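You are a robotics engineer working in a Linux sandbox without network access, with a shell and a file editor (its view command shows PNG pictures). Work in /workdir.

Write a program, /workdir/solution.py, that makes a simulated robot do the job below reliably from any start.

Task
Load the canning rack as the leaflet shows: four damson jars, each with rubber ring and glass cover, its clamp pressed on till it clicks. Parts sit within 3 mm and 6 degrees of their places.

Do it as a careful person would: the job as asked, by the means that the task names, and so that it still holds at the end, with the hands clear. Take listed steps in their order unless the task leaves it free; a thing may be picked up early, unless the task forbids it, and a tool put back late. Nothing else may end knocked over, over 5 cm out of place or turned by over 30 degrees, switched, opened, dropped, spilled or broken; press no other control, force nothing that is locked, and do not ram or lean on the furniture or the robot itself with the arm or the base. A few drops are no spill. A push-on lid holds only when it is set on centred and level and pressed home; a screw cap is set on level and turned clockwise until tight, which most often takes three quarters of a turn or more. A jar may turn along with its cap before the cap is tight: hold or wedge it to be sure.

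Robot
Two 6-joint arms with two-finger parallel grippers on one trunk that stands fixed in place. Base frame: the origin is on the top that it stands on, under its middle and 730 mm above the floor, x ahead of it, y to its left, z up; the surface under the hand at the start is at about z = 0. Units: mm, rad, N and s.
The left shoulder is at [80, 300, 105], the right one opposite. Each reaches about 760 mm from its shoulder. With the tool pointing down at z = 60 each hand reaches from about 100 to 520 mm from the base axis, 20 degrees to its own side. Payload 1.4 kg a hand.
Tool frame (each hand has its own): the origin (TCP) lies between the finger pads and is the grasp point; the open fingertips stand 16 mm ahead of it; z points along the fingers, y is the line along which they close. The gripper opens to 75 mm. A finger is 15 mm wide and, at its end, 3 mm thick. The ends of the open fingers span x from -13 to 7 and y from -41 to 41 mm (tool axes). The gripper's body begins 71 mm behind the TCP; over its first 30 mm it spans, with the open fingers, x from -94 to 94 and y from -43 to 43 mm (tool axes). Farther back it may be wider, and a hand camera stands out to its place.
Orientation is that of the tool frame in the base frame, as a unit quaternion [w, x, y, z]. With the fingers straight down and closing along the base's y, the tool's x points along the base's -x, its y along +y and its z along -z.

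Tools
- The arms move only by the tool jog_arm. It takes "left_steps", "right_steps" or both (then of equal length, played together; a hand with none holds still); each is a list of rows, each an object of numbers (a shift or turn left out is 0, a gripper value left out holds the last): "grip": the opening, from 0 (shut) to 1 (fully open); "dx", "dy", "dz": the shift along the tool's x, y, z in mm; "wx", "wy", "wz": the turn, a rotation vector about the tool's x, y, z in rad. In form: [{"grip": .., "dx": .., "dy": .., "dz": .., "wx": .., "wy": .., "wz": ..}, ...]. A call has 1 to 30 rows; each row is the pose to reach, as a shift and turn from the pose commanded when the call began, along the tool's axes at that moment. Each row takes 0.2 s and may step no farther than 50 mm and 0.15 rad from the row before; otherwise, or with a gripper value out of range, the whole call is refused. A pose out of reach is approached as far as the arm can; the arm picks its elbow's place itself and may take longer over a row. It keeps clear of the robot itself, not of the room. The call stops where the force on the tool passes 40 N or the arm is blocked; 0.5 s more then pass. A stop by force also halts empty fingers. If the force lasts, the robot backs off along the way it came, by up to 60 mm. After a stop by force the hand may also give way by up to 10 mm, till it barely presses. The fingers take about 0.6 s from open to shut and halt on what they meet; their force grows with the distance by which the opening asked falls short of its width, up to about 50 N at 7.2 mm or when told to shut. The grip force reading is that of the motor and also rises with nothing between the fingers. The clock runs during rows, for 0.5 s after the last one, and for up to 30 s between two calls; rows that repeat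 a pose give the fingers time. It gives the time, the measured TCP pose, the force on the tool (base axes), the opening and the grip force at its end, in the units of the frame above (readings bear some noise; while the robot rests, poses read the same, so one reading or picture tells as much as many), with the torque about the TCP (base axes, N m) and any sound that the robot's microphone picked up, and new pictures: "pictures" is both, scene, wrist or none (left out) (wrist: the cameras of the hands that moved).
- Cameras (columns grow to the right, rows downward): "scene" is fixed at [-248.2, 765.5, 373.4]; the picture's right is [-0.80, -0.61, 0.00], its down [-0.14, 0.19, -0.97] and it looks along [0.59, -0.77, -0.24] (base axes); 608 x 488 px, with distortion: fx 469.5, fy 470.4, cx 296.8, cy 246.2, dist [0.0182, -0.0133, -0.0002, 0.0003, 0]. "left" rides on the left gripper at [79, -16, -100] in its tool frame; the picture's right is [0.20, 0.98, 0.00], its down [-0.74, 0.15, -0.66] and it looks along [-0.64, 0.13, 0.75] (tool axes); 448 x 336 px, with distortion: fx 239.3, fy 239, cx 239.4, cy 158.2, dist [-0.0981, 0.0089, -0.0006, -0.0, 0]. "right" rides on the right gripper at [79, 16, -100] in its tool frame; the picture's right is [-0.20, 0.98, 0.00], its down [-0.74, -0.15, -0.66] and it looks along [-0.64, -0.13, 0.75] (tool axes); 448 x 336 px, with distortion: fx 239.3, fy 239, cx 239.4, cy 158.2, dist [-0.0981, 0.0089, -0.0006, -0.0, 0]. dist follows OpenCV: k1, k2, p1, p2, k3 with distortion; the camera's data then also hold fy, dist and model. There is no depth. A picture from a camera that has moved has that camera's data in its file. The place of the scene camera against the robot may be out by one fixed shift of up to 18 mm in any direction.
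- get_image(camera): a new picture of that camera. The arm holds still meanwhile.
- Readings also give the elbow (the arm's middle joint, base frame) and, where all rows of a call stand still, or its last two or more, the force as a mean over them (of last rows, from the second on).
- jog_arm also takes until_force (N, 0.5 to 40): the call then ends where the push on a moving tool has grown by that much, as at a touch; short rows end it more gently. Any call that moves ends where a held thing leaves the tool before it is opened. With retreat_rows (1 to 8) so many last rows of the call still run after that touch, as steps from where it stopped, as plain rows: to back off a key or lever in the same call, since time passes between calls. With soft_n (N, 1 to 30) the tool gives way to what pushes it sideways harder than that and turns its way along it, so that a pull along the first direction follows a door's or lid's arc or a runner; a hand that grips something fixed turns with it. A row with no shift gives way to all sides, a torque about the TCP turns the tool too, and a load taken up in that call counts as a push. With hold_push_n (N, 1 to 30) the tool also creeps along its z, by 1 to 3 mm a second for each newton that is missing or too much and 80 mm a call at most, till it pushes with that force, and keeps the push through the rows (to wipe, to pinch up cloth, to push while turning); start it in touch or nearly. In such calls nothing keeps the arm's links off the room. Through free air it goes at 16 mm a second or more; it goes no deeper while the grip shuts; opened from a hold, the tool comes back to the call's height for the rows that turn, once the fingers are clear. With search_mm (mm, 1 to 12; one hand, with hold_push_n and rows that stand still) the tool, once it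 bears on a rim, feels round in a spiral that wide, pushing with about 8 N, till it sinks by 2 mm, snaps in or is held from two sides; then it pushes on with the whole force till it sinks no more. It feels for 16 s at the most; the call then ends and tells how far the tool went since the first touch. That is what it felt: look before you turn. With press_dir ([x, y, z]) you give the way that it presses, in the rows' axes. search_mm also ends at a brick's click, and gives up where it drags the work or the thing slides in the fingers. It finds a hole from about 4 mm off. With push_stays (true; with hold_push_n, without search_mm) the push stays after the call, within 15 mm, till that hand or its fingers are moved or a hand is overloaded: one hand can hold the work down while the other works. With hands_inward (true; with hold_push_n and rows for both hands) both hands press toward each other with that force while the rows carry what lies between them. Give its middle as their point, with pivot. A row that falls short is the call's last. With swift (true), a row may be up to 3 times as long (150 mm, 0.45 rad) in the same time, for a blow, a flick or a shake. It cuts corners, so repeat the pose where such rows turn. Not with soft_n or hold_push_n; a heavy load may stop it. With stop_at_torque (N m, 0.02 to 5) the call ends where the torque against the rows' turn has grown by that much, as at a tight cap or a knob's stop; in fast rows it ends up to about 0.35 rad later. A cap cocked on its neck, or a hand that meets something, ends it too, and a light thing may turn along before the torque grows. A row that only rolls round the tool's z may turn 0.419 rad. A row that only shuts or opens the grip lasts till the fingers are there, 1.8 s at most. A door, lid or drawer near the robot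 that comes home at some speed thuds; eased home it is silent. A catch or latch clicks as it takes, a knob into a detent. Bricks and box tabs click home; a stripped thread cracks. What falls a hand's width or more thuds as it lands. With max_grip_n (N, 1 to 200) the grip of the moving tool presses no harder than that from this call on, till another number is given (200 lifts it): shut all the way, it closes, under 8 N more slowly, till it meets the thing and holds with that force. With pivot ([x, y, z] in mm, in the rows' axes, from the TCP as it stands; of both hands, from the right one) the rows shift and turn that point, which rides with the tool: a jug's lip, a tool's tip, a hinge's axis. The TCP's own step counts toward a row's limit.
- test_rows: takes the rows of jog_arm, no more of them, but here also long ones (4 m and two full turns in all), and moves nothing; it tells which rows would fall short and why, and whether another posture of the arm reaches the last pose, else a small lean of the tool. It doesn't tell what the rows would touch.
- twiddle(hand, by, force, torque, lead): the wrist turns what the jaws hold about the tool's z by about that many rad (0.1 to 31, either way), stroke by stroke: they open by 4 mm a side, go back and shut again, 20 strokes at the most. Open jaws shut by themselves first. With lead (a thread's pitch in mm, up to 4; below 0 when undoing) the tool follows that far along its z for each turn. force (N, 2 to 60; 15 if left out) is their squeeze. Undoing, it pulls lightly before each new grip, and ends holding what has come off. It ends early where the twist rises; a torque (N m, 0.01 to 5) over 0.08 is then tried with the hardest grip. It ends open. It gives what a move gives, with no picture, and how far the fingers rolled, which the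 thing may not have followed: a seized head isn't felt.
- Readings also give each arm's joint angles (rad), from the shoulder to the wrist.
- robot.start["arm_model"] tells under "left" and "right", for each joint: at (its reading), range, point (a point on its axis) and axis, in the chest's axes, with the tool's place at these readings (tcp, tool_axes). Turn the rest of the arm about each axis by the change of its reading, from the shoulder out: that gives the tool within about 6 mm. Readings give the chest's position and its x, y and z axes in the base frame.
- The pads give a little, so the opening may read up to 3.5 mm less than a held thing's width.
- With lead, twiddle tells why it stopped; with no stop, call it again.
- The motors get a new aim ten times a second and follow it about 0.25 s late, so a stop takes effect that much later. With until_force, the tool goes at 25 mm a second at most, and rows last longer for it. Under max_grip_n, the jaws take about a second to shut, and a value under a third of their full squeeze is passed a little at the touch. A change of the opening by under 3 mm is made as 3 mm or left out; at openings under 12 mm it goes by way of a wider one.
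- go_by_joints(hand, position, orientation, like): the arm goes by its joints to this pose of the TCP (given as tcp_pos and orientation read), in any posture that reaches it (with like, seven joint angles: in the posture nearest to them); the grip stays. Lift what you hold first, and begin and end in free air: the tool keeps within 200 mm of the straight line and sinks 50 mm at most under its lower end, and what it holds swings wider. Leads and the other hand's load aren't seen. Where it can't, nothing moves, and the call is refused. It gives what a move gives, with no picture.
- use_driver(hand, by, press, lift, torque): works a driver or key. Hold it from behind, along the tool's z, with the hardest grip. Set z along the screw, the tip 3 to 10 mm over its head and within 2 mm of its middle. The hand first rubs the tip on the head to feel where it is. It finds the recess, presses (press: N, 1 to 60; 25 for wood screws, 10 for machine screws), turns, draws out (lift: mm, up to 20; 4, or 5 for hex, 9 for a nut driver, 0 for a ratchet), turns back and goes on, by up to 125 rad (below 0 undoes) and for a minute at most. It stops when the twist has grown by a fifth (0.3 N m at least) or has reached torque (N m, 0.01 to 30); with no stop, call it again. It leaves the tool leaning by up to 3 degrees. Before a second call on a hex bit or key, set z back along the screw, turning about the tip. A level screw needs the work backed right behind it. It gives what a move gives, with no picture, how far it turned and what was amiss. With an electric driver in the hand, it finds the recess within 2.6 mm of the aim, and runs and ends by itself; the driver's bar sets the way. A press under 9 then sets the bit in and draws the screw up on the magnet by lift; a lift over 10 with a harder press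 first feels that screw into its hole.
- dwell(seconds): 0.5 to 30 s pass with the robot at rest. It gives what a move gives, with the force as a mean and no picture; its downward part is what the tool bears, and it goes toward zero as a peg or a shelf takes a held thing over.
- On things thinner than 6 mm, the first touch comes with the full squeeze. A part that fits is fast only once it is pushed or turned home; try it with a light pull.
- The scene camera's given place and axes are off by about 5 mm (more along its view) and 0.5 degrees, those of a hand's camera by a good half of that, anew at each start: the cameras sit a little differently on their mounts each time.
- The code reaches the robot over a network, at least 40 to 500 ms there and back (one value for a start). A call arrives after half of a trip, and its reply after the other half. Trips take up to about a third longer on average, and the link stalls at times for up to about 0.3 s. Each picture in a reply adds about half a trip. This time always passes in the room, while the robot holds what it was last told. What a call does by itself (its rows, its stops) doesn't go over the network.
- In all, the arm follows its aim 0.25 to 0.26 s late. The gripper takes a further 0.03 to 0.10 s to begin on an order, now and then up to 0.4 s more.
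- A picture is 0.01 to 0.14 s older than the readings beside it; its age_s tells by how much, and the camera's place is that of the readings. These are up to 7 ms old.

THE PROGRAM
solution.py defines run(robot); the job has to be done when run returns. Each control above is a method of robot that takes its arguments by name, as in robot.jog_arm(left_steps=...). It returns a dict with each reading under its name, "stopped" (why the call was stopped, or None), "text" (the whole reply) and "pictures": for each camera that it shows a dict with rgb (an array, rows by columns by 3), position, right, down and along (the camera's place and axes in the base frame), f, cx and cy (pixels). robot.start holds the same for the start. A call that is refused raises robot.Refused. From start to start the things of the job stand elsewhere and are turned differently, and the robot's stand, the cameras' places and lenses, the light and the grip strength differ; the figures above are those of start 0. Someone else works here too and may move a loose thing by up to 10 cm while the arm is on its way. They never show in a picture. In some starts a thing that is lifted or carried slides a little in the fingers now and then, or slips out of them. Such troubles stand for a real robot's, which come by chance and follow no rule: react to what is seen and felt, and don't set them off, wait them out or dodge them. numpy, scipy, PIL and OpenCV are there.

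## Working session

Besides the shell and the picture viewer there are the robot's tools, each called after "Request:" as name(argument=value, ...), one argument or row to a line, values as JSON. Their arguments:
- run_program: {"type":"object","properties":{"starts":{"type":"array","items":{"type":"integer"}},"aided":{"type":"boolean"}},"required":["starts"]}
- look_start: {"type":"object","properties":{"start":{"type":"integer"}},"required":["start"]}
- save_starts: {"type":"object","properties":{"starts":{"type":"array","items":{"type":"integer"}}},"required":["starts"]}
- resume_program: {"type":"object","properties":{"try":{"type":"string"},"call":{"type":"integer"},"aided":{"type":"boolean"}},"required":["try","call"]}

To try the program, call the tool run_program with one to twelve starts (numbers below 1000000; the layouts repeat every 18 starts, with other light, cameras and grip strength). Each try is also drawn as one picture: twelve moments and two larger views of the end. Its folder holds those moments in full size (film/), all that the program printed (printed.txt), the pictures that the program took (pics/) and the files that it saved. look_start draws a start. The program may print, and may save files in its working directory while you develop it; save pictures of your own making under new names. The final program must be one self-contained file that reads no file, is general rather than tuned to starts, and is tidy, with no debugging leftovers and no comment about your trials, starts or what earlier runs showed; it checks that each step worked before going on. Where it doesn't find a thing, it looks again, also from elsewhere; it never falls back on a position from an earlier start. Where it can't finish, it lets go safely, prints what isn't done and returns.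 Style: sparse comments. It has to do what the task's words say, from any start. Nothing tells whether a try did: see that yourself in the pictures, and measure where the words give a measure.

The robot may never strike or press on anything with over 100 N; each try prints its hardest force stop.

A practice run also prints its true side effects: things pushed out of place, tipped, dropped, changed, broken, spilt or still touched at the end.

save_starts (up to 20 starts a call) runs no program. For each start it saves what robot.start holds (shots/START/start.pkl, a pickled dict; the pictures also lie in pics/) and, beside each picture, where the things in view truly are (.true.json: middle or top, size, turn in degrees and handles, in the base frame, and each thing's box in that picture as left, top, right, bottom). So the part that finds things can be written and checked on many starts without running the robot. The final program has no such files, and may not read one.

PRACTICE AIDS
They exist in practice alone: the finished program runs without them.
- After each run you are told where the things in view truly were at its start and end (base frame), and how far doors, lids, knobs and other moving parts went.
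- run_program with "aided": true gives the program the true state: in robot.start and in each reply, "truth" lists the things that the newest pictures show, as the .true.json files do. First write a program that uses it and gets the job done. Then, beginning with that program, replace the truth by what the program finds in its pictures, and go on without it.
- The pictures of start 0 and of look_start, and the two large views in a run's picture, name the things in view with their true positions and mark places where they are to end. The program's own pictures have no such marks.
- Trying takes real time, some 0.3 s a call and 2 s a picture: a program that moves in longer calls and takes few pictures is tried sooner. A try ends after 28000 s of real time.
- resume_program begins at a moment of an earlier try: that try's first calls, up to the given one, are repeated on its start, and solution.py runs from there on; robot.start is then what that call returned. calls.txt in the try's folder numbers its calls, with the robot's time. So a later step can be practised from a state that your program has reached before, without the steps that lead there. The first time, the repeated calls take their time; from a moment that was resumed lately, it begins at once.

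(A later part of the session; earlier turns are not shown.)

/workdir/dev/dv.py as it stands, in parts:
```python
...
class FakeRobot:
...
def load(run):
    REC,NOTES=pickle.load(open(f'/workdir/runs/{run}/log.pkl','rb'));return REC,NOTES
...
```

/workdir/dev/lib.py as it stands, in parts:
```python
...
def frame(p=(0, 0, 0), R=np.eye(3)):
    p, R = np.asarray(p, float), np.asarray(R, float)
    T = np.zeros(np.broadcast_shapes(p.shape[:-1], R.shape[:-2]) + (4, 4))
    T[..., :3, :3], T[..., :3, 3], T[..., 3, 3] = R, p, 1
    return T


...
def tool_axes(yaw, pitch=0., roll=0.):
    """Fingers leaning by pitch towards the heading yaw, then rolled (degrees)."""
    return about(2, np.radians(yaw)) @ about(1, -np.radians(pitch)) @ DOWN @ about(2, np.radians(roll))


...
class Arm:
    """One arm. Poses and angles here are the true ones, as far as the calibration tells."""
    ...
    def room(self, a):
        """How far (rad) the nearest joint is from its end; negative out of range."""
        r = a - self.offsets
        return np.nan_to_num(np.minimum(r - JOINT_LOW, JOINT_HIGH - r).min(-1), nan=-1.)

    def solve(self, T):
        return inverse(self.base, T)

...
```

```bash
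cd /workdir && cat src/d_rack.py src/e_room.py src/f_things.py src/g_bench.py
```

```text
# ----------------------------------------------------------------- the rack
# Its frame lies on the plate's middle with the handles along y.

BOARD_Z = 12.
PLATE_Z = 18.
PLATE_RADIUS = 112.
HOLE_PITCH = 16.58
CUP_RADIUS, CUP_HEIGHT = 30.3, 17.
CUPS = np.array([[x, y, 0] for x in (52.6, -52.6) for y in (52.6, -52.6)])
RACK_OUTLINE = np.concatenate([along_circle(PLATE_RADIUS, 0, n=200)]
                              + [along_circle(CUP_RADIUS + 1.5, CUP_HEIGHT, n=60) + np.r_[c, np.zeros(6)] for c in CUPS])


def plate_holes(view, middle, half):
    """Dark dots on the plate's level around a place."""
    g = np.arange(-half, half, .75)
    X, Y = np.meshgrid(g + middle[0], g + middle[1], indexing='ij')
    uv = view.project(np.stack([X, Y, np.full_like(X, PLATE_Z)], -1))
    s = 2 / .75
    gx, gy = np.gradient(cv2.GaussianBlur(sample(view.log.mean(2), uv), (0, 0), s))
    (xx, xy), yy = np.gradient(gx), np.gradient(gy, axis=1)
    both = (xx + yy) * s * s
    low = both / 2 - np.sqrt(((xx - yy) / 2) ** 2 + xy ** 2) * s * s
    peak = (low == ndimage.maximum_filter(low, 11)) & (low > .008) & (low > .31 * both) & view.open_at(uv)
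    i, j = np.array(np.nonzero(peak[1:-1, 1:-1])) + 1

    def finer(a, b, c):
        return .75 * np.clip((a - c) / (2 * (a - 2 * b + c) - 1e-12), -1, 1)

    return np.c_[X[i, j] + finer(both[i - 1, j], both[i, j], both[i + 1, j]),
                 Y[i, j] + finer(both[i, j - 1], both[i, j], both[i, j + 1])]


def square_lattice(dots):
    """The most dots that lie on a square lattice, and their places in it."""
    best = (np.zeros((0, 2)), np.zeros((0, 2)))
    whole = np.c_[dots, np.ones(len(dots))]
    done = np.zeros(len(dots), bool)
    for seed, dot in enumerate(dots):
        near = (dots - dot)[np.abs(norm(dots - dot) - HOLE_PITCH) < 3.5]
        if done[seed] or len(near) < 3:
            continue
        R = about(2, np.angle(np.sum(np.exp(4j * np.arctan2(near[:, 1], near[:, 0])))) / 4)[:2, :2]
        ij = np.round(near @ R / HOLE_PITCH)
        good = (np.abs(ij).sum(1) == 1) & (norm(near @ R - ij * HOLE_PITCH) < 4)
        if good.sum() < 3 or np.linalg.matrix_rank(ij[good]) < 2:
            continue
        H = np.linalg.inv(np.r_[np.c_[np.linalg.lstsq(ij[good], near[good], rcond=None)[0].T, dot], [[0, 0, 1]]])
        for radius in (2.5, 4, 6, 9, 13):
            u = whole @ H.T
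            u = u[:, :2] / u[:, 2:]
            ij = np.round(u)
            good = (norm(u - ij) < (.14 if radius < 9 else .08)) & (norm(ij) < radius)
            if good.sum() < 6:
                break
            if radius < 4 or good.sum() < 14:
                H = np.r_[np.linalg.lstsq(whole[good], ij[good], rcond=None)[0].T, [[0, 0, 1]]]
            else:
                H = cv2.findHomography(dots[good], ij[good], 0)[0]
            if H is None:
                break
        else:
            done |= good & (good.sum() > 40)
            if good.sum() > len(best[0]):
                best = (dots[good], ij[good])
    return best


def plate_pose(view, points, uv, start):
    fit = least_squares(lambda x: (view.project(apply(moved(start, x, pos(start)), points)) - uv).ravel(),
                        np.zeros(6), loss='soft_l1', f_scale=.3)
    return moved(start, fit.x, pos(start)), np.sqrt(np.mean(fit.fun ** 2))


def sight_rack(view, expected=None):
    """The rack's frame as this view has it (turned by some quarter turns, if not expected), or None."""
    if expected is None:
        dots = plate_holes(view, view.on_level(np.array([224., 90.]), PLATE_Z), 260)
    else:
        dots = plate_holes(view, pos(expected), 160)
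    dots, ij = square_lattice(dots)
    if len(dots) < 25 or np.ptp(ij, axis=0).min() < 5:
        return None
    ij = ij - np.round(ij.mean(0))
    points = np.c_[ij * HOLE_PITCH, np.zeros(len(ij))]
    A = np.linalg.lstsq(np.c_[points[:, :2], np.ones(len(ij))], dots, rcond=None)[0]
    start = frame(np.r_[A[2], PLATE_Z], about(2, np.arctan2(A[0, 1] - A[1, 0], A[0, 0] + A[1, 1])))
    T, error = plate_pose(view, points, view.project(np.c_[dots, np.full(len(dots), PLATE_Z)]), start)
    shifts = np.array(list(product(range(-5, 6), range(-5, 6), [0])))
    outside = np.sum(norm(ij - shifts[:, None, :2]) > 6.3, 1)
    frames = T @ frame(shifts * HOLE_PITCH)
    scores = edge_score(view, RACK_OUTLINE, frames) - .03 * outside
    first, second = np.argsort(-scores)[:2]
    if error > .6 or scores[first] < scores[second] + .08:
        return None
    T = frames[first]
    if expected is not None:
        T = max((T @ frame(R=about(2, k * np.pi / 2)) for k in range(4)), key=lambda F: F[:3, 0] @ expected[:3, 0])
    return T


ARM_ERRORS = np.array([.6, .4, .4, 2.5, 2.5, 2.5, 30, 30, 30, .6, .6])


def calibrate(arms, sightings, rack):
    """Fit each arm's joint zeros and footing, and the rack's frame, to (view, rack in camera) pairs."""
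    groups = [(arm, [(view.uncorrected, seen) for view, seen in sightings if view.arm is arm]) for arm in arms]
    groups = [(arm, np.array([p[0] for p in pairs]), np.array([p[1] for p in pairs])) for arm, pairs in groups if pairs]
    heading = np.arctan2(rack[1, 0], rack[0, 0])

    def rack_at(x):
        return frame([rack[0, 3] + x[0], rack[1, 3] + x[1], PLATE_Z], about(2, heading + np.radians(x[2])))

    def errors(arm, x):
        x = x * ARM_ERRORS
        return np.radians(x[:6]), moved(arm.nominal_base, np.r_[x[6:], 0], pos(arm.nominal_base))

    def misses(x):
        rows = [x[:3] / 50, x[3:]]
        for (arm, angles, seen), own in zip(groups, x[3:].reshape(len(groups), -1)):
            offsets, base = errors(arm, own)
            off = inv(rack_at(x)) @ forward(base, angles + offsets) @ arm.mount @ seen
            rows.append(np.c_[pos(off) / .7, np.degrees(turn_vec(rot(off))) / .17].ravel())
            rows.append(pos(forward(base, arm.first + offsets) - forward(arm.nominal_base, arm.first)) / 3)
        return np.concatenate(rows)

    fit = least_squares(misses, np.zeros(3 + len(ARM_ERRORS) * len(groups)), loss='soft_l1', f_scale=2.)
    for (arm, _, _), own in zip(groups, fit.x[3:].reshape(len(groups), -1)):
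        arm.offsets, arm.base = errors(arm, own)
    return rack_at(fit.x), np.sqrt(np.mean(fit.fun ** 2))


# ------------------------------------------------------------ keeping clear

class Solid:
    """A box with rounded upright edges; with no half sides, a cylinder."""

    def __init__(self, T, low, high, radius=0., half=(0, 0)):
        self.back = inv(T @ frame([0, 0, (low + high) / 2]))
        self.height, self.radius, self.half = (high - low) / 2, radius, np.array(half, float)

    def distance(self, points):
        p = np.abs(points @ rot(self.back).T + pos(self.back))
        q = p[..., :2] - self.half
        side = norm(np.maximum(q, 0)) + np.minimum(q.max(-1), 0) - self.radius
        end = p[..., 2] - self.height
        return np.hypot(np.maximum(side, 0), np.maximum(end, 0)) + np.minimum(np.maximum(side, end), 0)


def hand_balls(gap):
    """Balls (x, y, z, radius) that fill the hand, in the tool's frame."""
    sections = np.r_[np.linspace(*FINGER_SECTIONS[:2], 5), np.linspace(*FINGER_SECTIONS[1:], 5)[1:]]
    skin = np.linspace(sections[:, :2], sections[:, 2:], 5).reshape(-1, 3)
    fingers = np.concatenate([finger_points(skin, side, gap) for side in (-1, 1)])
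    body = [[x, y, -84, 20] for x in (-76, -44, -12) for y in np.linspace(-1, 1, 4) * max(gap / 2 + 8, 26)]
    return np.r_[np.c_[fingers, np.zeros(len(fingers))], body, [[-44, 0, -120, 36], [15, 0, -118, 16], [45, 0, -116, 16]]]


def arm_balls(arm, a, gap, extra=None):
    """Centres (..., n, 3) and radii of balls that fill an arm and what it holds."""
    shoulder, elbow, pitch, centre, ahead, T = links(arm.base, a)
    hand = np.r_[hand_balls(gap), [np.r_[pos(arm.nominal_mount) - 10 * arm.nominal_mount[:3, 2], 25]]]
    if extra is not None:
        hand = np.r_[hand, extra]
    big = [(centre, 40), (centre + 45 * ahead, 38), ((centre + pitch) / 2 + 40 * ahead, 38), (pitch, 42)]
    big += [(elbow + u * (pitch - elbow), 45) for u in (0, .25, .5, .75)]
    big += [(shoulder + u * (elbow - shoulder), 42) for u in (.3, .55, .8)]
    return (np.concatenate([apply(T, hand[:, :3]), np.stack([b[0] for b in big], -2)], -2),
            np.r_[hand[:, 3], [b[1] for b in big]])


def own_base_distance(arm, centres, radii):
    post = Solid(arm.base, -105, 50, 52)
    return (post.distance(centres[..., :-3, :]) - radii[:-3]).min(-1)


class Space:
    """What one arm has to keep clear of."""

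    def __init__(self, arm, solids, other, gap=None, held=None):
        self.arm, self.solids, self.held = arm, solids, held
        self.gap = arm.gap if gap is None else gap
        centres, radii = arm_balls(other, other.angles, other.gap)
        self.other = np.c_[centres, radii + 12][radii > 0]

    def clearance(self, a):
        centres, radii = arm_balls(self.arm, np.nan_to_num(a), self.gap, self.held)
        clear = own_base_distance(self.arm, centres, radii)
        flat = centres.reshape(-1, 3)
        middle = (flat.min(0) + flat.max(0)) / 2
        span = norm(flat - middle).max() + 100
        for solid in self.solids:
            if solid.distance(middle) < span:
                clear = np.minimum(clear, (solid.distance(centres) - radii).min(-1))
        big = centres[..., radii > 0, None, :]
        apart = norm(big - self.other[:, :3]) - radii[radii > 0, None] - self.other[:, 3]
        return np.where(np.isnan(a).any(-1), -99, np.minimum(clear, apart.min((-1, -2))))

    def passable(self, corners, margin, ends):
        """Whether a chain of joint poses keeps the margin, less near ends that are tighter."""
        path = joint_path(corners)
        tips = pos(forward(self.arm.base, path))
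        need = np.full(len(path), float(margin))
        for end, clear in ends:
            need = np.minimum(need, clear - 1.5 + .35 * norm(tips - end))
        return all(np.all(self.clearance(path[k::3]) > need[k::3]) for k in (1, 0, 2) if k < len(path))

    def route(self, start, goal, margin=16., rng=None):
        """Joint poses leading from start to goal, or None."""
        ends = [(pos(forward(self.arm.base, a)), float(self.clearance(a))) for a in (start, goal)]

        def raised(a, lift, fold):
            b = a + np.array([0, -lift - fold, fold * .8, .2 * fold + .6 * lift, 0, 0])
            return np.clip(b, JOINT_LOW + self.arm.offsets + .05, JOINT_HIGH + self.arm.offsets - .05)

        tries = [[start, goal]]
        for fold, lift in sorted(product((0, .2, .45), (.08, .16, .26, .4, .6)), key=lambda t: 1.5 * t[0] + t[1]):
            tries += [[start, raised(start, lift, fold), raised(goal, lift, fold), goal]]
        for corners in tries:
            if self.passable(corners, margin, ends):
                return joint_path(corners)
        rng = rng or np.random.default_rng(0)
        for _ in range(80):
            a, b = (raised(end, rng.uniform(.05, .5), rng.uniform(-.2, .4)) for end in (start, goal))
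            via = raised((a + b) / 2 + rng.normal(0, .25, 6), rng.uniform(0, .4), 0)
            if self.passable([start, a, via, b, goal], margin, ends):
                return joint_path([start, a, via, b, goal])
        return None


def joint_path(corners, step=.025):
    return np.concatenate([np.linspace(a, b, 1 + int(np.abs(b - a).max() / step), endpoint=False)
                           for a, b in zip(corners, corners[1:])] + [[corners[-1]]])


# ---------------------------------------------------------------- the parts
# Round parts have their frame under their middle, a clamp under the middle of its back.

ORANGE = np.array([.5, 0, -.5])
PURPLE = np.array([.2, -.7, .3])
GREEN = np.array([-1., 1., 0])
NEAR, FAR, BOTH = 1, -1, 0


def round_outline(eye, circles, walls):
    """Outline of a turned shape seen from eye; the steps are those on going inwards."""
    parts = []
    for radius, z, side, step in circles:
        rows = along_circle(radius, z, step if eye[2] > z else -step)
        facing = unit(rows[:, :2]) @ eye[:2] - radius
        parts.append(rows[(facing * side >= 0)])
    for radius, low, high, step in walls:
        if norm(eye[:2]) > radius + 8:
            for side in (-1, 1):
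                t = np.arctan2(eye[1], eye[0]) + side * np.arccos(radius / norm(eye[:2]))
                ends = [[radius * np.cos(t), radius * np.sin(t), z] for z in (low, high)[::side]]
                parts.append(along_lines(ends, step))
    return np.concatenate(parts)


class Thing:
    def __init__(self, T):
        self.T = T

    @property
    def middle(self):
        return apply(self.T, [[0, 0, (self.low + self.high) / 2]])[0]

    @property
    def tilt(self):
        return angle_between(self.T[:3, 2], UP)

    def outline(self, view, T):
        return self.seen_from(apply(inv(T), [pos(view.camera)])[0])

    def solid(self):
        return Solid(self.T, self.low, self.high, self.radius)


class Jar(Thing):
    name, low, high, radius = 'jar', 0., 70., 29.

    def seen_from(self, eye):
        circles = [(27.3, 0, NEAR if eye[2] > 0 else BOTH, PURPLE), (27.3, 58, NEAR, -PURPLE)]
        if eye[2] > 80:
            circles += [(19.8, 70, NEAR, PURPLE), (20.5, 61.5, FAR, PURPLE)]
        if eye[2] > 58:
            circles += [(27.3, 58, FAR, PURPLE)]
        return round_outline(eye, circles, [(27.3, 2, 56, PURPLE)])


class Ring(Thing):
    name, low, high, radius = 'ring', 0., 2.5, 28.5

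    def seen_from(self, eye):
        under, over = (0, 2.5) if eye[2] > 1 else (2.5, 0)
        return round_outline(eye, [(28.5, under, NEAR, ORANGE), (28.5, over, FAR, ORANGE),
                                   (23, over, NEAR, -ORANGE), (23, under, FAR, -ORANGE)], [])


class Cover(Thing):
    name, low, high, radius = 'cover', 0., 11., 29.

    def seen_from(self, eye):
        under, over = (0, 10) if eye[2] > 5 else (10, 0)
        return round_outline(eye, [(29, under, NEAR, GREEN), (29, over, FAR, GREEN)], [(29, 1, 9, GREEN)])


def clamp_sheets():
    side = np.array([[32.5, -23.5], [30.3, -19], [30.7, .6]])
    side = np.r_[side, side[::-1] * [-1, 1]]
    sheets = [[[a[0], -7, a[1]], [a[0], 7, a[1]], [b[0], 7, b[1]], [b[0], -7, b[1]]] for a, b in zip(side, side[1:])]
    sheets += [[[28.2, y, .6], [23.3, y, 9.5], [-23.3, y, 9.5], [-28.2, y, .6]] for y in (-6.6, 6.6)]
    edges = [along_lines([[x, y, z] for x, z in side], spacing=2) for y in (-7, 7)]
    edges += [along_lines(sheet, spacing=2) for sheet in sheets[5:]]
    edges += [along_lines([[x, -7, z], [x, 7, z]], spacing=2) for x, z in side[[0, 2, 3, 5]]]
    return np.array(sheets, float), np.concatenate(edges)


class Clamp(Thing):
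    name, low, high, radius = 'clamp', -23.5, 9.5, 33.
    sheets, edges = clamp_sheets()

    def seen_from(self, eye):
        points = self.edges[:, :3]
        rays = unit(eye - points)
        normals = unit(np.cross(self.sheets[:, 1] - self.sheets[:, 0], self.sheets[:, 2] - self.sheets[:, 1]))
        far = np.sum((self.sheets[:, 0] - points[:, None]) * normals, -1) / (rays @ normals.T + 1e-9)
        hits = points[:, None] + far[..., None] * rays[:, None]
        inwards = unit(np.cross(normals[:, None], np.roll(self.sheets, -1, 1) - self.sheets))
        inside = np.all(np.sum((hits[:, :, None] - self.sheets) * inwards, -1) > -.5, -1)
        return self.edges[~np.any(inside & (far > 2), 1) & (norm(np.cross(rays, self.edges[:, 3:6])) > .3)]

    def solid(self):
        return Solid(self.T, self.low, self.high, 0, (32.5, 7))


# ---------------------------------------------------------------- the bench

BOARD_HALF = (177., 470.)
PARKED = np.radians([50., -26., 6., -30., 0., 0.])


class Bench:
    """The robot with what it knows of the things before it."""

    def __init__(self, robot):
        self.arms = [Arm(robot, 'left'), Arm(robot, 'right')]
        self.rng = np.random.default_rng(1)
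        self.rack = None
        self.things = []
        self.surveyed = False
        self.sightings = []

    def other(self, arm):
        return self.arms[arm is self.arms[0]]

    def solids(self, skip=()):
        solids = [Solid(frame(), -500, 0, 3000), Solid(frame(), 0, 900, 55)]
        solids += [Solid(arm.nominal_base, -105, -101, 0, (40, 102)) for arm in self.arms]
        if not self.surveyed:
            solids.append(Solid(frame(), 0, 100, 3000))
        if self.rack is None:
            return solids + [Solid(frame([800, 0, 0]), 0, 300, 0, (290, 900))]
        rack = self.rack
        solids.append(Solid(rack, -100, BOARD_Z - PLATE_Z, 0, BOARD_HALF))
        solids.append(Solid(rack, -8, CUP_HEIGHT, PLATE_RADIUS))
        solids += [Solid(rack @ frame([0, y, 0]), 0, 56 - PLATE_Z, 0, (32, 6)) for y in (-110, 110)]
        leaflet = rack @ frame([BOARD_HALF[0] - 4, 345, -PLATE_Z], about(1, .61))
        solids.append(Solid(leaflet @ frame([40, 0, 0]), -20, 335, 0, (40, 228)))
        return solids + [thing.solid() for thing in self.things if thing not in skip]

    def space(self, arm, skip=(), gap=None):
        return Space(arm, self.solids(skip), self.other(arm), gap)

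    def travel(self, arm, goal, space=None, speed=35.):
        """Through free air to the given joint angles."""
        for _ in range(3):
            path = (space or self.space(arm)).route(arm.angles, goal, rng=self.rng)
            if path is None:
                raise Trouble('no clear way')
            if arm.follow(path[1:] if len(path) > 1 else path, speed):
                return
        raise Trouble('the arm was stopped on its way')

    def park(self, arm):
        goal = PARKED * [arm.sign, 1, 1, 1, 1, 1]
        if np.abs(arm.angles - goal).max() > .1:
            self.travel(arm, goal)

    def vantages(self, arm, target, distance, slant=40., spread=(50, 25), count=3000, margin=25):
        """Joint poses from which the camera has the target in the clear part of its picture."""
        rng = self.rng
        heading, lean = rng.uniform(0, 2 * np.pi, count), np.radians(slant) * np.sqrt(rng.uniform(0, 1, count))
        ray = np.c_[np.sin(lean) * np.cos(heading), np.sin(lean) * np.sin(heading), -np.cos(lean)]
        aim = unit(np.c_[rng.uniform(-1, 1, (count, 2)) * spread / 239 + [-.04, -.33], np.ones(count)])
        R = turn(ray * rng.uniform(0, 2 * np.pi, (count, 1))) @ aligning(aim, ray)
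        a = arm.solve(frame(target - ray * rng.uniform(*distance, (count, 1)), R) @ inv(arm.mount))
        a = a[(arm.room(a) > .08) & (np.abs(a[:, 4]) < .8)][:300]
        return a[self.space(arm).clearance(a) > margin] if len(a) else a

    def look_from(self, arm, choices):
        """A view from the first of the joint poses that the arm can get to."""
        for a in choices[:5]:
            try:
                self.travel(arm, a)
                return arm.look()
            except Trouble:
                continue
        return None

    def note_rack(self, view):
        T = sight_rack(view, self.rack)
        if T is not None:
            self.sightings.append((view, inv(view.camera) @ T))
        return T

    def find_rack(self, arm):
        for x, y in product((360, 260, 460), (0, 180, -180, 360, -360)):
            choices = self.vantages(arm, np.array([x, y, PLATE_Z]), (230, 300))
            view = self.look_from(arm, choices[np.argsort(norm(choices - arm.angles))])
            T = view and sight_rack(view)
            if T is not None:
                return max((T @ frame(R=about(2, k * np.pi / 2)) for k in range(4)), key=lambda F: F[0, 0])
        return None

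    def tune(self):
        """Find the rack, and by it each arm's errors."""
        for arm in self.arms[::-1]:
            self.park(arm)
        views = []
        for arm in self.arms:
            if self.rack is None:
                T = self.find_rack(arm)
                if T is None:
                    self.park(arm)
                    continue
                self.rack = frame([T[0, 3], T[1, 3], PLATE_Z], about(2, np.arctan2(T[1, 0], T[0, 0])))
            choices = self.vantages(arm, pos(self.rack), (190, 290), 45)
            picked = [choices[np.argmin(norm(choices - arm.angles))]]
            while len(picked) < 7:
                apart = norm((choices[:, None] - picked) * [1, 2, 2, 1.5, 1, .5]).min(1)
                picked.append(choices[np.argsort(-apart)[len(choices) // 20]])
            own = []
            while picked:
                a = picked.pop(int(np.argmin(norm(picked - arm.angles))))
                own += filter(None, [self.look_from(arm, [a])])
            arm.mount, share = find_mount(own)
            for view in own:
                view.update()
                self.note_rack(view)
            self.rack, error = calibrate(self.arms, self.sightings, self.rack)
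            say('tune', arm.side, share, len(self.sightings), error, pos(self.rack), np.degrees(arm.offsets))
            self.park(arm)
            views += own
        for view in views:
            view.update()
        return views
```

```bash
cd /workdir && cat dev/build.sh dev/aid.py dev/rec.py dev/dv.py dev/state.sh dev/o.sh dev/e14.py; head -c 600 dev/st.py
```

```text
#!/bin/sh
# build.sh [main file]: dev build
cd /workdir
if [ -n "$1" ]; then cat $(ls src/*.py | grep -v z_run) "$@" dev/rec.py > solution.py; else cat src/*.py dev/rec.py > solution.py; fi
cat src/*.py > dev/lib.py
python3 -m py_compile solution.py


class Tr:
    def __init__(s,t):
        s.t=t;s.name=t['name'];s.c=np.array(t['centre'],float)
    def solid(s):
        if 'jar' in s.name and 'cover' not in s.name: return Solid(frame(s.c),-40,36,30 if s.t['tilt']<5 else 45)
        return Solid(frame(s.c),-30,15 if 'clamp' in s.name else 5,36 if 'clamp' in s.name else 29)
def alltruth():
    out={}
    for name,kw,d in REC:
        for t in d.get('truth') or []:
            if t['name'] in('damson jar','rubber sealing ring','glass jar cover','spring clamp'): out[t['name'],tuple(np.round(np.array(t['centre'])/8))]=t
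    return [Tr(t) for t in out.values()]
def near(robot,name,p):
    L=[t for t in robot.truth if t['name']==name];t=min(L,key=lambda t:norm(np.array(t['centre'])-p));return t
def tt(t): return f"{t['centre']} tilt {t['tilt']} yaw {t['yaw']} z {t['foot_top_z']} size {t['size']}"
def keep(B):
    say('STATE',repr([[np.round(a.offsets,5).tolist(),np.round(a.mount,5).tolist(),np.round(a.command,5).tolist(),np.round(a.base,6).tolist()] for a in B.arms]+[np.round(B.rack,5).tolist()]))

def heading(A,p): return np.degrees(np.arctan2(p[1]-300*A.sign,p[0]-60))
def restore(B,S):
    for a,s in zip(B.arms,S):
        a.offsets,a.mount,a.command,a.base=map(np.array,s);a.doubt=.3
    B.rack=np.array(S[2]);B.surveyed=True
def snap(robot,A,name,tag=''):
    v=A.look();t=near(robot,name,pos(A.pose));say(tag,'tcp',pos(A.pose),'gap',A.gap,'F',A.force,tt(t),A.sounds);A.sounds='';return t
def goto(B,A,G,skip=(),held=None):
    a=A.solve(G)
    if A.room(a)<0: raise Trouble(f'no ik {np.degrees(a)}')
    B.travel(A,a,Space(A,B.solids(skip),B.other(A),held=held));A.settle(G)
def rackerr(B,A):
    T=sight_rack(A.look(),B.rack);return B.rack if T is None else T
def closeups(B,A,p,n=4,dist=(125,150),slant=65):
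    ch=B.vantages(A,p,dist,slant,(30,20),6000,10)
    cams=pos(forward(A.base,ch)@A.mount);pk=[int(np.argmax(cams[:,2]))]
    while len(pk)<n: pk.append(int(np.argmax(norm(cams[:,None]-cams[pk]).min(1))))
    for k in pk: B.look_from(A,[ch[k]])


# ---- dev recorder
import pickle, sys, time, traceback
np.set_printoptions(precision=2, suppress=True, linewidth=200)
REC = []
class Rec:
    def __init__(s, robot):
        s.r = robot; s.start = robot.start; s.Refused = robot.Refused; s.truth = robot.start.get('truth'); s.n = 0
        REC.append(('start', {}, s.slim(robot.start)))
    def slim(s, d):
        d = dict(d)
        d['pictures'] = {c: dict(p, rgb=cv2.imencode('.png', np.asarray(p['rgb']))[1]) for c, p in (d.get('pictures') or {}).items()}
        return d
    def __getattr__(s, name):
        def call(**kw):
            d = getattr(s.r, name)(**kw); s.n += 1
            REC.append((name, kw, s.slim(d)))
            if d.get('truth'): s.truth = d['truth']
            return d
        return call
NOTES = []
def note(tag, **kw):
    NOTES.append((len(REC) - 1, tag, kw))
OUT = []
def say(*a):
    OUT.append(f'[{len(REC)-1}] ' + ' '.join(str(np.round(x, 2)) if isinstance(x, (float, np.floating)) else str(x) for x in a))
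_init = View.__init__
def _vinit(self, picture, arm):
    _init(self, picture, arm); self.n = len(REC) - 1
    note('view', side=arm.side, unc=self.uncorrected, offsets=arm.offsets.copy(), mount=arm.mount.copy(), base=arm.base.copy(), gap=arm.gap)
View.__init__ = _vinit
_run = run
def run(robot):
    t0 = time.process_time()
    try: _run(Rec(robot))
    except Exception:
        OUT.append(traceback.format_exc()); print(traceback.format_exc()[-900:])
    OUT.append(f'cpu {time.process_time()-t0:.0f}')
    pickle.dump((REC, NOTES), open('log.pkl', 'wb')); open('out.txt', 'w').write('\n'.join(OUT) + '\n')
import sys,pickle,types
sys.path.insert(0,'/workdir/dev')
from lib import *
np.set_printoptions(precision=2, suppress=True, linewidth=200)
def dec(p): return dict(p,rgb=cv2.imdecode(p['rgb'],1)) if np.ndim(p['rgb'])<3 else p
class FakeRobot:
    def __init__(s,start): s.start=start
def load(run):
    REC,NOTES=pickle.load(open(f'/workdir/runs/{run}/log.pkl','rb'));return REC,NOTES
def views(run,want=None):
    REC,NOTES=load(run);out=[]
    for n,tag,kw in NOTES:
        if tag!='view' or (want is not None and n not in want): continue
        A=Arm(FakeRobot(REC[0][2]),kw['side']);A.offsets=kw['offsets'];A.mount=kw['mount'];A.gap=kw['gap'];A.base=kw.get('base',A.base)
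        d=REC[n][2];v=View(dec(d['pictures'][kw['side']]),A);v.uncorrected=kw['unc'];v.update();v.n=n;v.truth=d.get('truth');v.reply=d;out.append(v)
    return out
def shot(s,side):
    st=pickle.load(open(f'/workdir/shots/{s}/start.pkl','rb'));A=Arm(FakeRobot(st),side);return View(st['pictures'][side],A)
def poly(im,uv,col=(0,255,0),sc=1,closed=True,o=(0,0)):
    cv2.polylines(im,[np.round(((np.clip(uv,-3000,3000)-o+.5)*sc-.5)*8).astype(np.int32)],closed,col,1,cv2.LINE_AA,3)
def dotsat(im,uv,col=(0,255,0),sc=1,o=(0,0),r=1):
    for p in np.reshape(uv,(-1,2)): cv2.circle(im,tuple(np.round(((np.clip(p,-3000,3000)-o+.5)*sc-.5)*8).astype(int).tolist()),int(r*8),col,-1,cv2.LINE_AA,3)
def big(rgb,sc,gamma=1): return cv2.resize((255*(rgb/255.)**gamma).astype(np.uint8),None,fx=sc,fy=sc,interpolation=cv2.INTER_CUBIC)
def label(im,t,at=(3,14)): cv2.putText(im,str(t),at,0,0.5,(255,255,0),1);return im
def save(f,ims,cols=4):
    ims=list(ims);h=max(i.shape[0] for i in ims);w=max(i.shape[1] for i in ims)
    ims=[cv2.copyMakeBorder(i,0,h-i.shape[0],0,w-i.shape[1],0) for i in ims];cols=min(cols,len(ims))
    while len(ims)%cols: ims.append(np.zeros_like(ims[0]))
    cv2.imwrite('/workdir/v/'+f,np.vstack([np.hstack(ims[k:k+cols]) for k in range(0,len(ims),cols)])[...,::-1])
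def grid(im,sc,o=(0,0),step=20):
    for x in range(-(-int(o[0])//step)*step,int(o[0]+im.shape[1]/sc),step):
        X=int((x-o[0]+.5)*sc);cv2.line(im,(X,0),(X,8),(255,255,0));cv2.putText(im,str(x),(X+2,18),0,.35,(255,255,0))
        for y in range(-(-int(o[1])//step)*step,int(o[1]+im.shape[0]/sc),step):
            Y=int((y-o[1]+.5)*sc);cv2.circle(im,(X,Y),1,(255,255,0),-1);cv2.putText(im,str(y),(2,Y),0,.35,(255,255,0))
    return im
def crop(v,p,r=45,sc=5,g=.8,over=()):
    c=v.project(np.array(p,float));o=np.round(c-r).astype(int)
    im=cv2.copyMakeBorder(v.rgb,400,400,400,400,0)[o[1]+400:o[1]+400+2*r,o[0]+400:o[0]+400+2*r]
    im=big(im,sc,g)
    for th,T,col in over:
        ol=th.outline(v,T);uv=v.project(apply(T,ol[:,:3]));dotsat(im,uv[v.open_at(uv)],col,sc,o,1)
    return label(im,v.n)
def tile(v,p,mm=50,px=300,g=.8,over=()):
    r=int(mm*239/norm(np.array(p)-pos(v.camera)))+2
    return cv2.resize(crop(v,p,r,px/(2*r),g,over),(px,px))
#!/bin/sh
# state.sh run call -> dev/st.py
cd /workdir; echo "STATE=$(grep "^\[$2\] STATE" runs/$1/out.txt | tail -1 | sed 's/.*STATE //')" > dev/st.py
#!/bin/sh
grep -v STATE /workdir/runs/$1/out.txt | sed 's/ size.*//; s/; the commanded.*one//; s/stopped in row//; s/  */ /g; s/\.0\([],]\)/\1/g' | cut -c1-${2:-200}
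def run(robot):
    B=Bench(robot);restore(B,STATE);L,R=B.arms;A=R;J,RI,CO='damson jar','rubber sealing ring','glass jar cover'
    for (x,y),tilt,lift,d,s in (((292,-190),9,3.5,5.5,1),((292,-285),12,4,6,-1),((392,-285),9,4.5,7,-1),((392,-190),14,4,8,1)):
        c=np.array([x,y,27.25]);R0=tool_axes(0,0);P=np.array([0,0,8.]);G=frame(c-R0@P,R0)
        A.straight(shifted(G,[0,0,35]),25);A.grip(75);t=snap(robot,A,RI,f'--- {tilt} {lift} {d} {s}')
        A.settle(shifted(G,[0,0,25]));A.straight(G,8);A.settle(G,tries=3)
        A.grip(55,6);snap(robot,A,RI,'shut');G=A.pose;c=apply(G,[P])[0]
        R1=about(0,-s*np.radians(tilt))@rot(G);G1=frame(c+[0,0,lift]-R1@P,R1)
        A.straight(G1,6);snap(robot,A,RI,f'tilted {A.stop} {apply(A.pose,[P])[0]}')
        G2=shifted(G1,[0,s*d,0]);A.straight(G2,2,touching=True);snap(robot,A,RI,f'shifted {A.stop} {apply(A.pose,[P])[0]}')
        A.grip(70);t=snap(robot,A,RI,'open');A.straight(shifted(G2,[0,0,25]),10);t=snap(robot,A,RI,'up')
        rc=np.array(t['centre']);off=rc-[x,y,0];k=np.radians(t['tilt'])
        Rr=about(0,-s*k);W=rc+Rr@[0,s*25.75,0];R2=Rr@tool_axes(0,0)
        G=frame(W-R2@[0,0,12.],R2);A.grip(9);H=shifted(G,-R2[:,2]*15);A.straight(H,10);A.settle(H,across=.5);snap(robot,A,RI,f'over {W}')
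        A.straight(G,3,touching=True);snap(robot,A,RI,'in');A.grip(0,12);snap(robot,A,RI,'wall')
        A.straight(shifted(G,[0,0,25]),8);snap(robot,A,RI,f'lift {A.stop}')
        G=frame(pos(G)+[0,0,45],R0);A.straight(G,20);A.straight(shifted(G,[0,50,0]),35);A.straight(G,35);t=snap(robot,A,RI,f'shaken {A.stop}')
        if t['centre'][2]>45:
            off=np.array(t['centre'])-pos(A.pose);G=frame(np.array([x,y,34.])-off,R0);A.straight(shifted(G,[0,0,6]),8);A.settle(shifted(G,[0,0,6]));A.straight(G,3,touching=True);snap(robot,A,RI,'back')
        A.grip(14);A.straight(shifted(A.pose,[0,0,25]),10);snap(robot,A,RI,'left')
STATE=[[[-0.00021, 0.00715, -0.00495, -0.03269, 0.01249, 0.02258], [[0.2032, -0.73788, -0.64362, 76.89248], [0.97913, 0.15617, 0.13009, -17.08061], [0.00452, -0.65662, 0.75421, -99.64286], [0.0, 0.0, 0.0, 1.0]], [0.87921, -0.48701, 0.12443, -0.47734, -0.02513, -0.00528], [[0.99984, -2e-05, -0.017905, 51.577761], [-2e-05, 0.999997, -0.002245, 299.69696], [0.017905, 0.002245, 0.999837, 104.006917], [0.0, 0.0, 0.0, 1.0]]], [[0.00288, 0.0117, -0.00222, 0.00938, -0.01907, -0.07698], [[-0.20428, -0.73772, -0.64345, 82.72361], [0.9789, -0.15662, -0.13121, 15.34669], [-0.00399, -0.65668, 0.75416, -105
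```

View /workdir/start0/pics/000_scene.png

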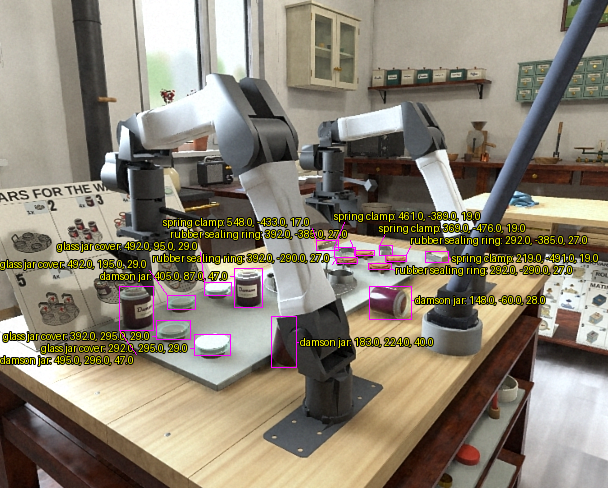

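```bash
cd /workdir && ls v | head -100; python3 - <<'E'
import json,glob
for s in range(18):
    T={}
    for f in glob.glob(f'shots/{s}/pics/*.true.json'):
        d=json.load(open(f))
        L=d if isinstance(d,list) else d.get('things',d)
        for t in L:
            T[t['name'],tuple(t['centre'])]=t
    r=[t for t in T.values() if t['name']=='canning rack']
    print('---',s,[x['centre'] for x in r])
    print('  J',[(t['centre'],t['tilt'],t['yaw']) for t in T.values() if t['name']=='damson jar'])
    print('  C',[(t['centre'],t['tilt'],t['yaw']) for t in T.values() if t['name']=='spring clamp'])
E
```

```text
a.png
b.png
cal.pkl
cal2.pkl
cal3.pkl
fing.pkl
sc0.png
sc1.png
sc2.png
--- 0 []
  J [([183.0, 224.0, 40.0], 16, 38.0), ([148.0, -60.0, 28.0], 88, 82.0), ([405.0, 87.0, 47.0], 0, -143.0), ([495.0, 296.0, 47.0], 0, -84.0)]
  C [([219.0, -491.0, 19.0], 90, 157.0), ([369.0, -476.0, 19.0], 90, -55.0), ([548.0, -433.0, 17.0], 91, 2.0), ([461.0, -389.0, 19.0], 90, 85.0)]
--- 1 []
  J [([117.0, -19.0, 35.0], 0, -143.0), ([132.0, 151.0, 40.0], 15, -158.0), ([327.0, 118.0, 47.0], 0, 1.0), ([316.0, 252.0, 47.0], 0, -25.0)]
  C [([171.0, -145.0, 19.0], 90, 96.0), ([494.0, -350.0, 19.0], 90, -119.0), ([421.0, -310.0, 19.0], 90, -23.0), ([411.0, -218.0, 19.0], 90, 53.0)]
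--- 2 []
  J [([147.0, 124.0, 28.0], 88, 91.0), ([392.0, 195.0, 47.0], 0, -81.0), ([369.0, 305.0, 47.0], 0, -69.0)]
  C [([237.0, -346.0, 19.0], 90, 150.0), ([491.0, -453.0, 19.0], 90, 135.0), ([503.0, -146.0, 19.0], 90, -173.0), ([516.0, -299.0, 19.0], 90, -179.0)]
--- 3 []
  J [([150.0, 50.0, 28.0], 88, -86.0), ([143.0, 382.0, 28.0], 88, 94.0), ([392.0, 295.0, 47.0], 0, -81.0), ([413.0, 410.0, 47.0], 0, 86.0)]
  C [([205.0, -376.0, 17.0], 180, 10.0), ([517.0, -250.0, 19.0], 90, 117.0), ([570.0, -82.0, 17.0], 180, 112.0), ([535.0, 42.0, 19.0], 90, 146.0)]
--- 4 []
  J [([180.0, -7.0, 35.0], 0, -149.0), ([257.0, 281.0, 47.0], 0, 175.0), ([392.0, 195.0, 47.0], 0, -81.0), ([392.0, 295.0, 47.0], 0, -69.0)]
  C [([163.0, -159.0, 7.0], 90, -85.0), ([366.0, -432.0, 19.0], 90, 76.0), ([446.0, -416.0, 19.0], 90, -12.0), ([485.0, -362.0, 19.0], 90, -151.0)]
--- 5 []
  J [([215.0, 193.0, 47.0], 0, 147.0), ([143.0, 69.0, 28.0], 88, 93.0), ([401.0, 248.0, 47.0], 0, -128.0), ([363.0, 490.0, 40.0], 15, -8.0)]
  C [([177.0, -371.0, 7.0], 90, 7.0), ([403.0, -397.0, 19.0], 90, -70.0), ([544.0, -253.0, 19.0], 110, 123.0), ([474.0, -334.0, 19.0], 90, -165.0)]
--- 6 []
  J [([140.0, -45.0, 28.0], 88, 170.0), ([180.0, 195.0, 39.0], 13, 97.0), ([392.0, 95.0, 47.0], 0, -81.0), ([407.0, 186.0, 47.0], 0, -49.0)]
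  C [([166.0, -359.0, 7.0], 90, 66.0), ([493.0, -289.0, 19.0], 90, -127.0), ([520.0, -466.0, 19.0], 90, -108.0), ([529.0, -391.0, 19.0], 90, -61.0)]
--- 7 []
  J [([184.0, 11.0, 35.0], 0, 73.0), ([273.0, 108.0, 47.0], 0, -178.0), ([494.0, 285.0, 47.0], 0, -146.0), ([397.0, 70.0, 47.0], 0, 14.0)]
  C [([192.0, -203.0, 14.0], 98, -42.0), ([447.0, -310.0, 19.0], 90, 87.0), ([496.0, -540.0, 19.0], 90, 20.0), ([536.0, -298.0, 19.0], 90, -151.0)]
--- 8 []
  J [([122.0, -85.0, 35.0], 0, 1.0), ([103.0, 95.0, 28.0], 88, -92.0), ([319.0, 145.0, 47.0], 0, -114.0), ([342.0, 245.0, 47.0], 0, -69.0)]
  C [([134.0, -484.0, 15.0], 99, -1.0), ([405.0, -213.0, 19.0], 90, 110.0), ([462.0, -295.0, 19.0], 90, -167.0), ([438.0, -513.0, 18.0], 109, 36.0)]
--- 9 []
  J [([151.0, 275.0, 28.0], 88, -91.0), ([145.0, 128.0, 28.0], 88, -88.0), ([375.0, -13.0, 47.0], 0, -165.0), ([392.0, 95.0, 47.0], 0, -69.0)]
  C [([176.0, -604.0, 7.0], 90, -88.0), ([332.0, -595.0, 29.0], 0, -90.0), ([460.0, -569.0, 19.0], 90, 100.0), ([535.0, -566.0, 19.0], 90, 166.0)]
--- 10 []
  J [([180.0, 73.0, 40.0], 14, -118.0), ([292.0, 95.0, 47.0], 0, -93.0), ([443.0, 337.0, 28.0], 88, 1.0), ([401.0, 18.0, 47.0], 0, -13.0)]
  C [([232.0, -444.0, 19.0], 90, -87.0), ([497.0, -655.0, 19.0], 90, -117.0), ([472.0, -514.0, 19.0], 90, 119.0), ([480.0, -382.0, 19.0], 90, 135.0)]
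--- 11 []
  J [([177.0, 58.0, 35.0], 0, 30.0), ([184.0, 154.0, 40.0], 16, 105.0), ([392.0, -5.0, 47.0], 0, -81.0), ([392.0, 95.0, 47.0], 0, -69.0)]
  C [([192.0, -350.0, 15.0], 99, -152.0), ([496.0, -445.0, 19.0], 90, -111.0), ([432.0, -586.0, 19.0], 90, -38.0), ([542.0, -635.0, 19.0], 90, -14.0)]
--- 12 []
  J [([143.0, 449.0, 28.0], 88, -92.0), ([144.0, 70.0, 28.0], 88, -90.0), ([473.0, 489.0, 47.0], 0, -160.0), ([408.0, 339.0, 47.0], 0, -33.0)]
  C [([208.0, -253.0, 18.0], 94, -167.0), ([544.0, -357.0, 19.0], 90, -24.0), ([461.0, -326.0, 19.0], 90, -101.0), ([476.0, -145.0, 19.0], 90, -24.0)]
--- 13 []
  J [([166.0, 66.0, 35.0], 0, -38.0), ([252.0, 258.0, 47.0], 0, 44.0), ([378.0, 158.0, 47.0], 0, 70.0), ([483.0, 377.0, 47.0], 0, -148.0)]
  C [([194.0, -174.0, 16.0], 91, 22.0), ([488.0, -321.0, 19.0], 90, 172.0), ([531.0, -248.0, 19.0], 90, 124.0), ([390.0, -505.0, 19.0], 90, 95.0)]
--- 14 []
  J [([148.0, 444.0, 28.0], 88, 82.0), ([147.0, 241.0, 28.0], 88, 84.0), ([473.0, 500.0, 47.0], 0, 2.0), ([404.0, 361.0, 47.0], 0, 22.0)]
  C [([192.0, -239.0, 14.0], 76, 110.0), ([374.0, -420.0, 15.0], 122, 2.0), ([501.0, -337.0, 19.0], 90, -156.0), ([461.0, -199.0, 19.0], 90, 120.0)]
--- 15 []
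  J [([215.0, 196.0, 47.0], 0, 101.0), ([185.0, 101.0, 40.0], 16, 97.0), ([377.0, 206.0, 47.0], 0, -4.0), ([392.0, 295.0, 47.0], 0, -69.0)]
  C [([223.0, -140.0, 19.0], 90, -87.0), ([549.0, -389.0, 17.0], 95, 16.0), ([463.0, -253.0, 19.0], 90, -107.0), ([355.0, -401.0, 19.0], 90, 155.0)]
--- 16 []
  J [([168.0, 74.0, 35.0], 0, -99.0), ([287.0, -11.0, 47.0], 0, 120.0), ([405.0, 3.0, 47.0], 0, -43.0), ([487.0, 185.0, 47.0], 0, -157.0)]
  C [([173.0, -398.0, 7.0], 90, -162.0), ([512.0, -429.0, 19.0], 90, 114.0), ([336.0, -591.0, 19.0], 90, 28.0), ([509.0, -365.0, 19.0], 90, 168.0)]
--- 17 []
  J [([218.0, 70.0, 47.0], 0, -168.0), ([180.0, 204.0, 39.0], 12, -166.0), ([406.0, 70.0, 47.0], 0, 102.0), ([386.0, 211.0, 47.0], 0, -56.0)]
  C [([199.0, -344.0, 16.0], 84, 156.0), ([433.0, -460.0, 19.0], 90, -166.0), ([495.0, -362.0, 19.0], 90, 136.0), ([516.0, -524.0, 19.0], 90, -114.0)]
```

```bash
cd /workdir && python3 - <<'E'
import sys
sys.path.insert(0,'dev')
from dv import *
st=pickle.load(open('shots/0/start.pkl','rb'));A=Arm(FakeRobot(st),'right')
for z in (25,75,105):
  for pitch in (0,10,20,30,45):
    r=np.arange(0,800,5.)
    for roll in (0,90):
        T=frame(np.c_[60+r,np.full(len(r),-300),np.full(len(r),z)],tool_axes(0,pitch,roll))
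        ok=A.room(A.solve(T))>.04
        print(z,pitch,roll,r[ok].min(),r[ok].max(),end='   ')
    print()
E
grep -h -i -E "jar.*(mass|weigh)" -r runs/*/out.txt | head -3; grep -h "F \[" runs/013_start2/out.txt | cut -c1-150 | head -20
```

```text
25 0 0 0.0 455.0   25 0 90 0.0 495.0   
25 10 0 15.0 505.0   25 10 90 0.0 550.0   
25 20 0 30.0 550.0   25 20 90 10.0 595.0   
25 30 0 70.0 595.0   25 30 90 35.0 635.0   
25 45 0 140.0 660.0   25 45 90 70.0 695.0   
75 0 0 35.0 420.0   75 0 90 65.0 460.0   
75 10 0 40.0 480.0   75 10 90 65.0 525.0   
75 20 0 40.0 530.0   75 20 90 75.0 575.0   
75 30 0 50.0 575.0   75 30 90 95.0 620.0   
75 45 0 120.0 645.0   75 45 90 120.0 685.0   
105 0 0 65.0 385.0   105 0 90 100.0 425.0   
105 10 0 60.0 460.0   105 10 90 90.0 505.0   
105 20 0 55.0 515.0   105 20 90 90.0 560.0   
105 30 0 55.0 560.0   105 30 90 100.0 610.0   
105 45 0 95.0 630.0   105 45 90 125.0 675.0   
[2] --- 7 3 tcp [ 291.66 -190.39   67.01] gap 75.0 F [ 1.1  0.5 -0.6] [292.0, -190.0, 27.0] tilt 0 yaw -90.0 z [26.0, 29.0] size [57.0, 56.0, 2.0] 
[11] shut tcp [ 290.23 -189.96   34.46] gap 56.9 F [-0.8  0.3  1.3] [292.0, -190.0, 27.0] tilt 0 yaw -90.0 z [26.0, 29.0] size [57.0, 56.0, 2.0] 
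[13] None tcp [ 291.11 -189.88   39.3 ] gap 56.5 F [-0.1  1.1 -1.8] [292.0, -190.0, 31.0] tilt 0 yaw -91.0 z [30.0, 33.0] size [57.0, 56.0, 2.0] 
[15] None tcp [ 291.19 -191.07   44.22] gap 56.4 F [-0.6 -0.1 -1.5] [293.0, -191.0, 31.0] tilt 1 yaw -90.0 z [29.0, 33.0] size [57.0, 56.0, 2.0] 
[17] stopped in row 6 (right hand): the held thing left the tool; the commanded pose is now the measured one tcp [ 291.37 -189.32   51.84] gap 41.3 F 
[19] --- 7 10 tcp [ 291.23 -189.39   51.6 ] gap 75.0 F [ 1.6  0.4 -0.7] [293.0, -190.0, 27.0] tilt 0 yaw -91.0 z [26.0, 29.0] size [57.0, 56.0, 2.0] 
[36] shut tcp [ 290.53 -190.59   33.88] gap 56.5 F [ 0.3  0.5 -0.2] [293.0, -191.0, 28.0] tilt 0 yaw -91.0 z [26.0, 29.0] size [57.0, 56.0, 2.0] 
[38] None tcp [ 291.39 -190.62   37.95] gap 55.7 F [-0.8  0.3 -1.5] [293.0, -191.0, 31.0] tilt 0 yaw -90.0 z [30.0, 33.0] size [57.0, 56.0, 2.0] 
[40] None tcp [ 291.78 -190.3    43.04] gap 56.2 F [-0.7 -0.4 -2.6] [294.0, -190.0, 28.0] tilt 0 yaw -90.0 z [27.0, 30.0] size [57.0, 56.0, 2.0] 
[42] stopped in row 5 (right hand): the held thing left the tool; the commanded pose is now the measured one tcp [ 292.98 -190.15   51.35] gap 45.0 F 
[44] --- 3 3 tcp [ 292.59 -190.33   51.33] gap 75.0 F [ 0.5 -1.   0.6] [294.0, -190.0, 27.0] tilt 0 yaw -89.0 z [26.0, 29.0] size [57.0, 56.0, 2.0] 
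[57] shut tcp [ 294.71 -189.49   30.4 ] gap 56.8 F [-1.1 -0.3  4.7] [294.0, -189.0, 27.0] tilt 0 yaw -89.0 z [26.0, 29.0] size [57.0, 56.0, 2.0] 
[59] None tcp [ 293.4  -189.99   34.89] gap 56.5 F [ 0.2  0.4 -2. ] [292.0, -190.0, 31.0] tilt 0 yaw -90.0 z [29.0, 32.0] size [57.0, 56.0, 2.0] 
[61] None tcp [ 293.24 -190.52   39.85] gap 56.5 F [ 0.   1.1 -1.5] [292.0, -191.0, 28.0] tilt 0 yaw -90.0 z [26.0, 29.0] size [57.0, 56.0, 2.0] 
[63] stopped in row 6 (right hand): the held thing left the tool; the commanded pose is now the measured one tcp [ 293.11 -189.83   48.06] gap 49.1 F 
[65] --- 3 10 tcp [ 293.   -189.88   47.66] gap 75.0 F [-0.5 -0.8 -0.1] [291.0, -190.0, 27.0] tilt 0 yaw -91.0 z [26.0, 29.0] size [57.0, 56.0, 2.0] 
[70] shut tcp [ 291.53 -189.75   30.1 ] gap 56.8 F [ 0.4 -1.3  5.9] [291.0, -190.0, 27.0] tilt 0 yaw -91.0 z [26.0, 29.0] size [57.0, 56.0, 2.0] 
[72] None tcp [ 290.94 -190.24   33.88] gap 56.8 F [ 0.7 -0.1 -1.9] [290.0, -191.0, 30.0] tilt 0 yaw -90.0 z [29.0, 32.0] size [57.0, 56.0, 2.0] 
[74] None tcp [ 290.68 -190.16   40.73] gap 56.4 F [-0.8 -0.1 -1.3] [292.0, -190.0, 31.0] tilt 0 yaw -91.0 z [29.0, 32.0] size [57.0, 56.0, 2.0] 
[76] None tcp [ 290.98 -190.07   48.49] gap 40.8 F [-0.1 -0.3 -1.7] [291.0, -190.0, 32.0] tilt 0 yaw -92.0 z [31.0, 34.0] size [57.0, 56.0, 2.0] 
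```

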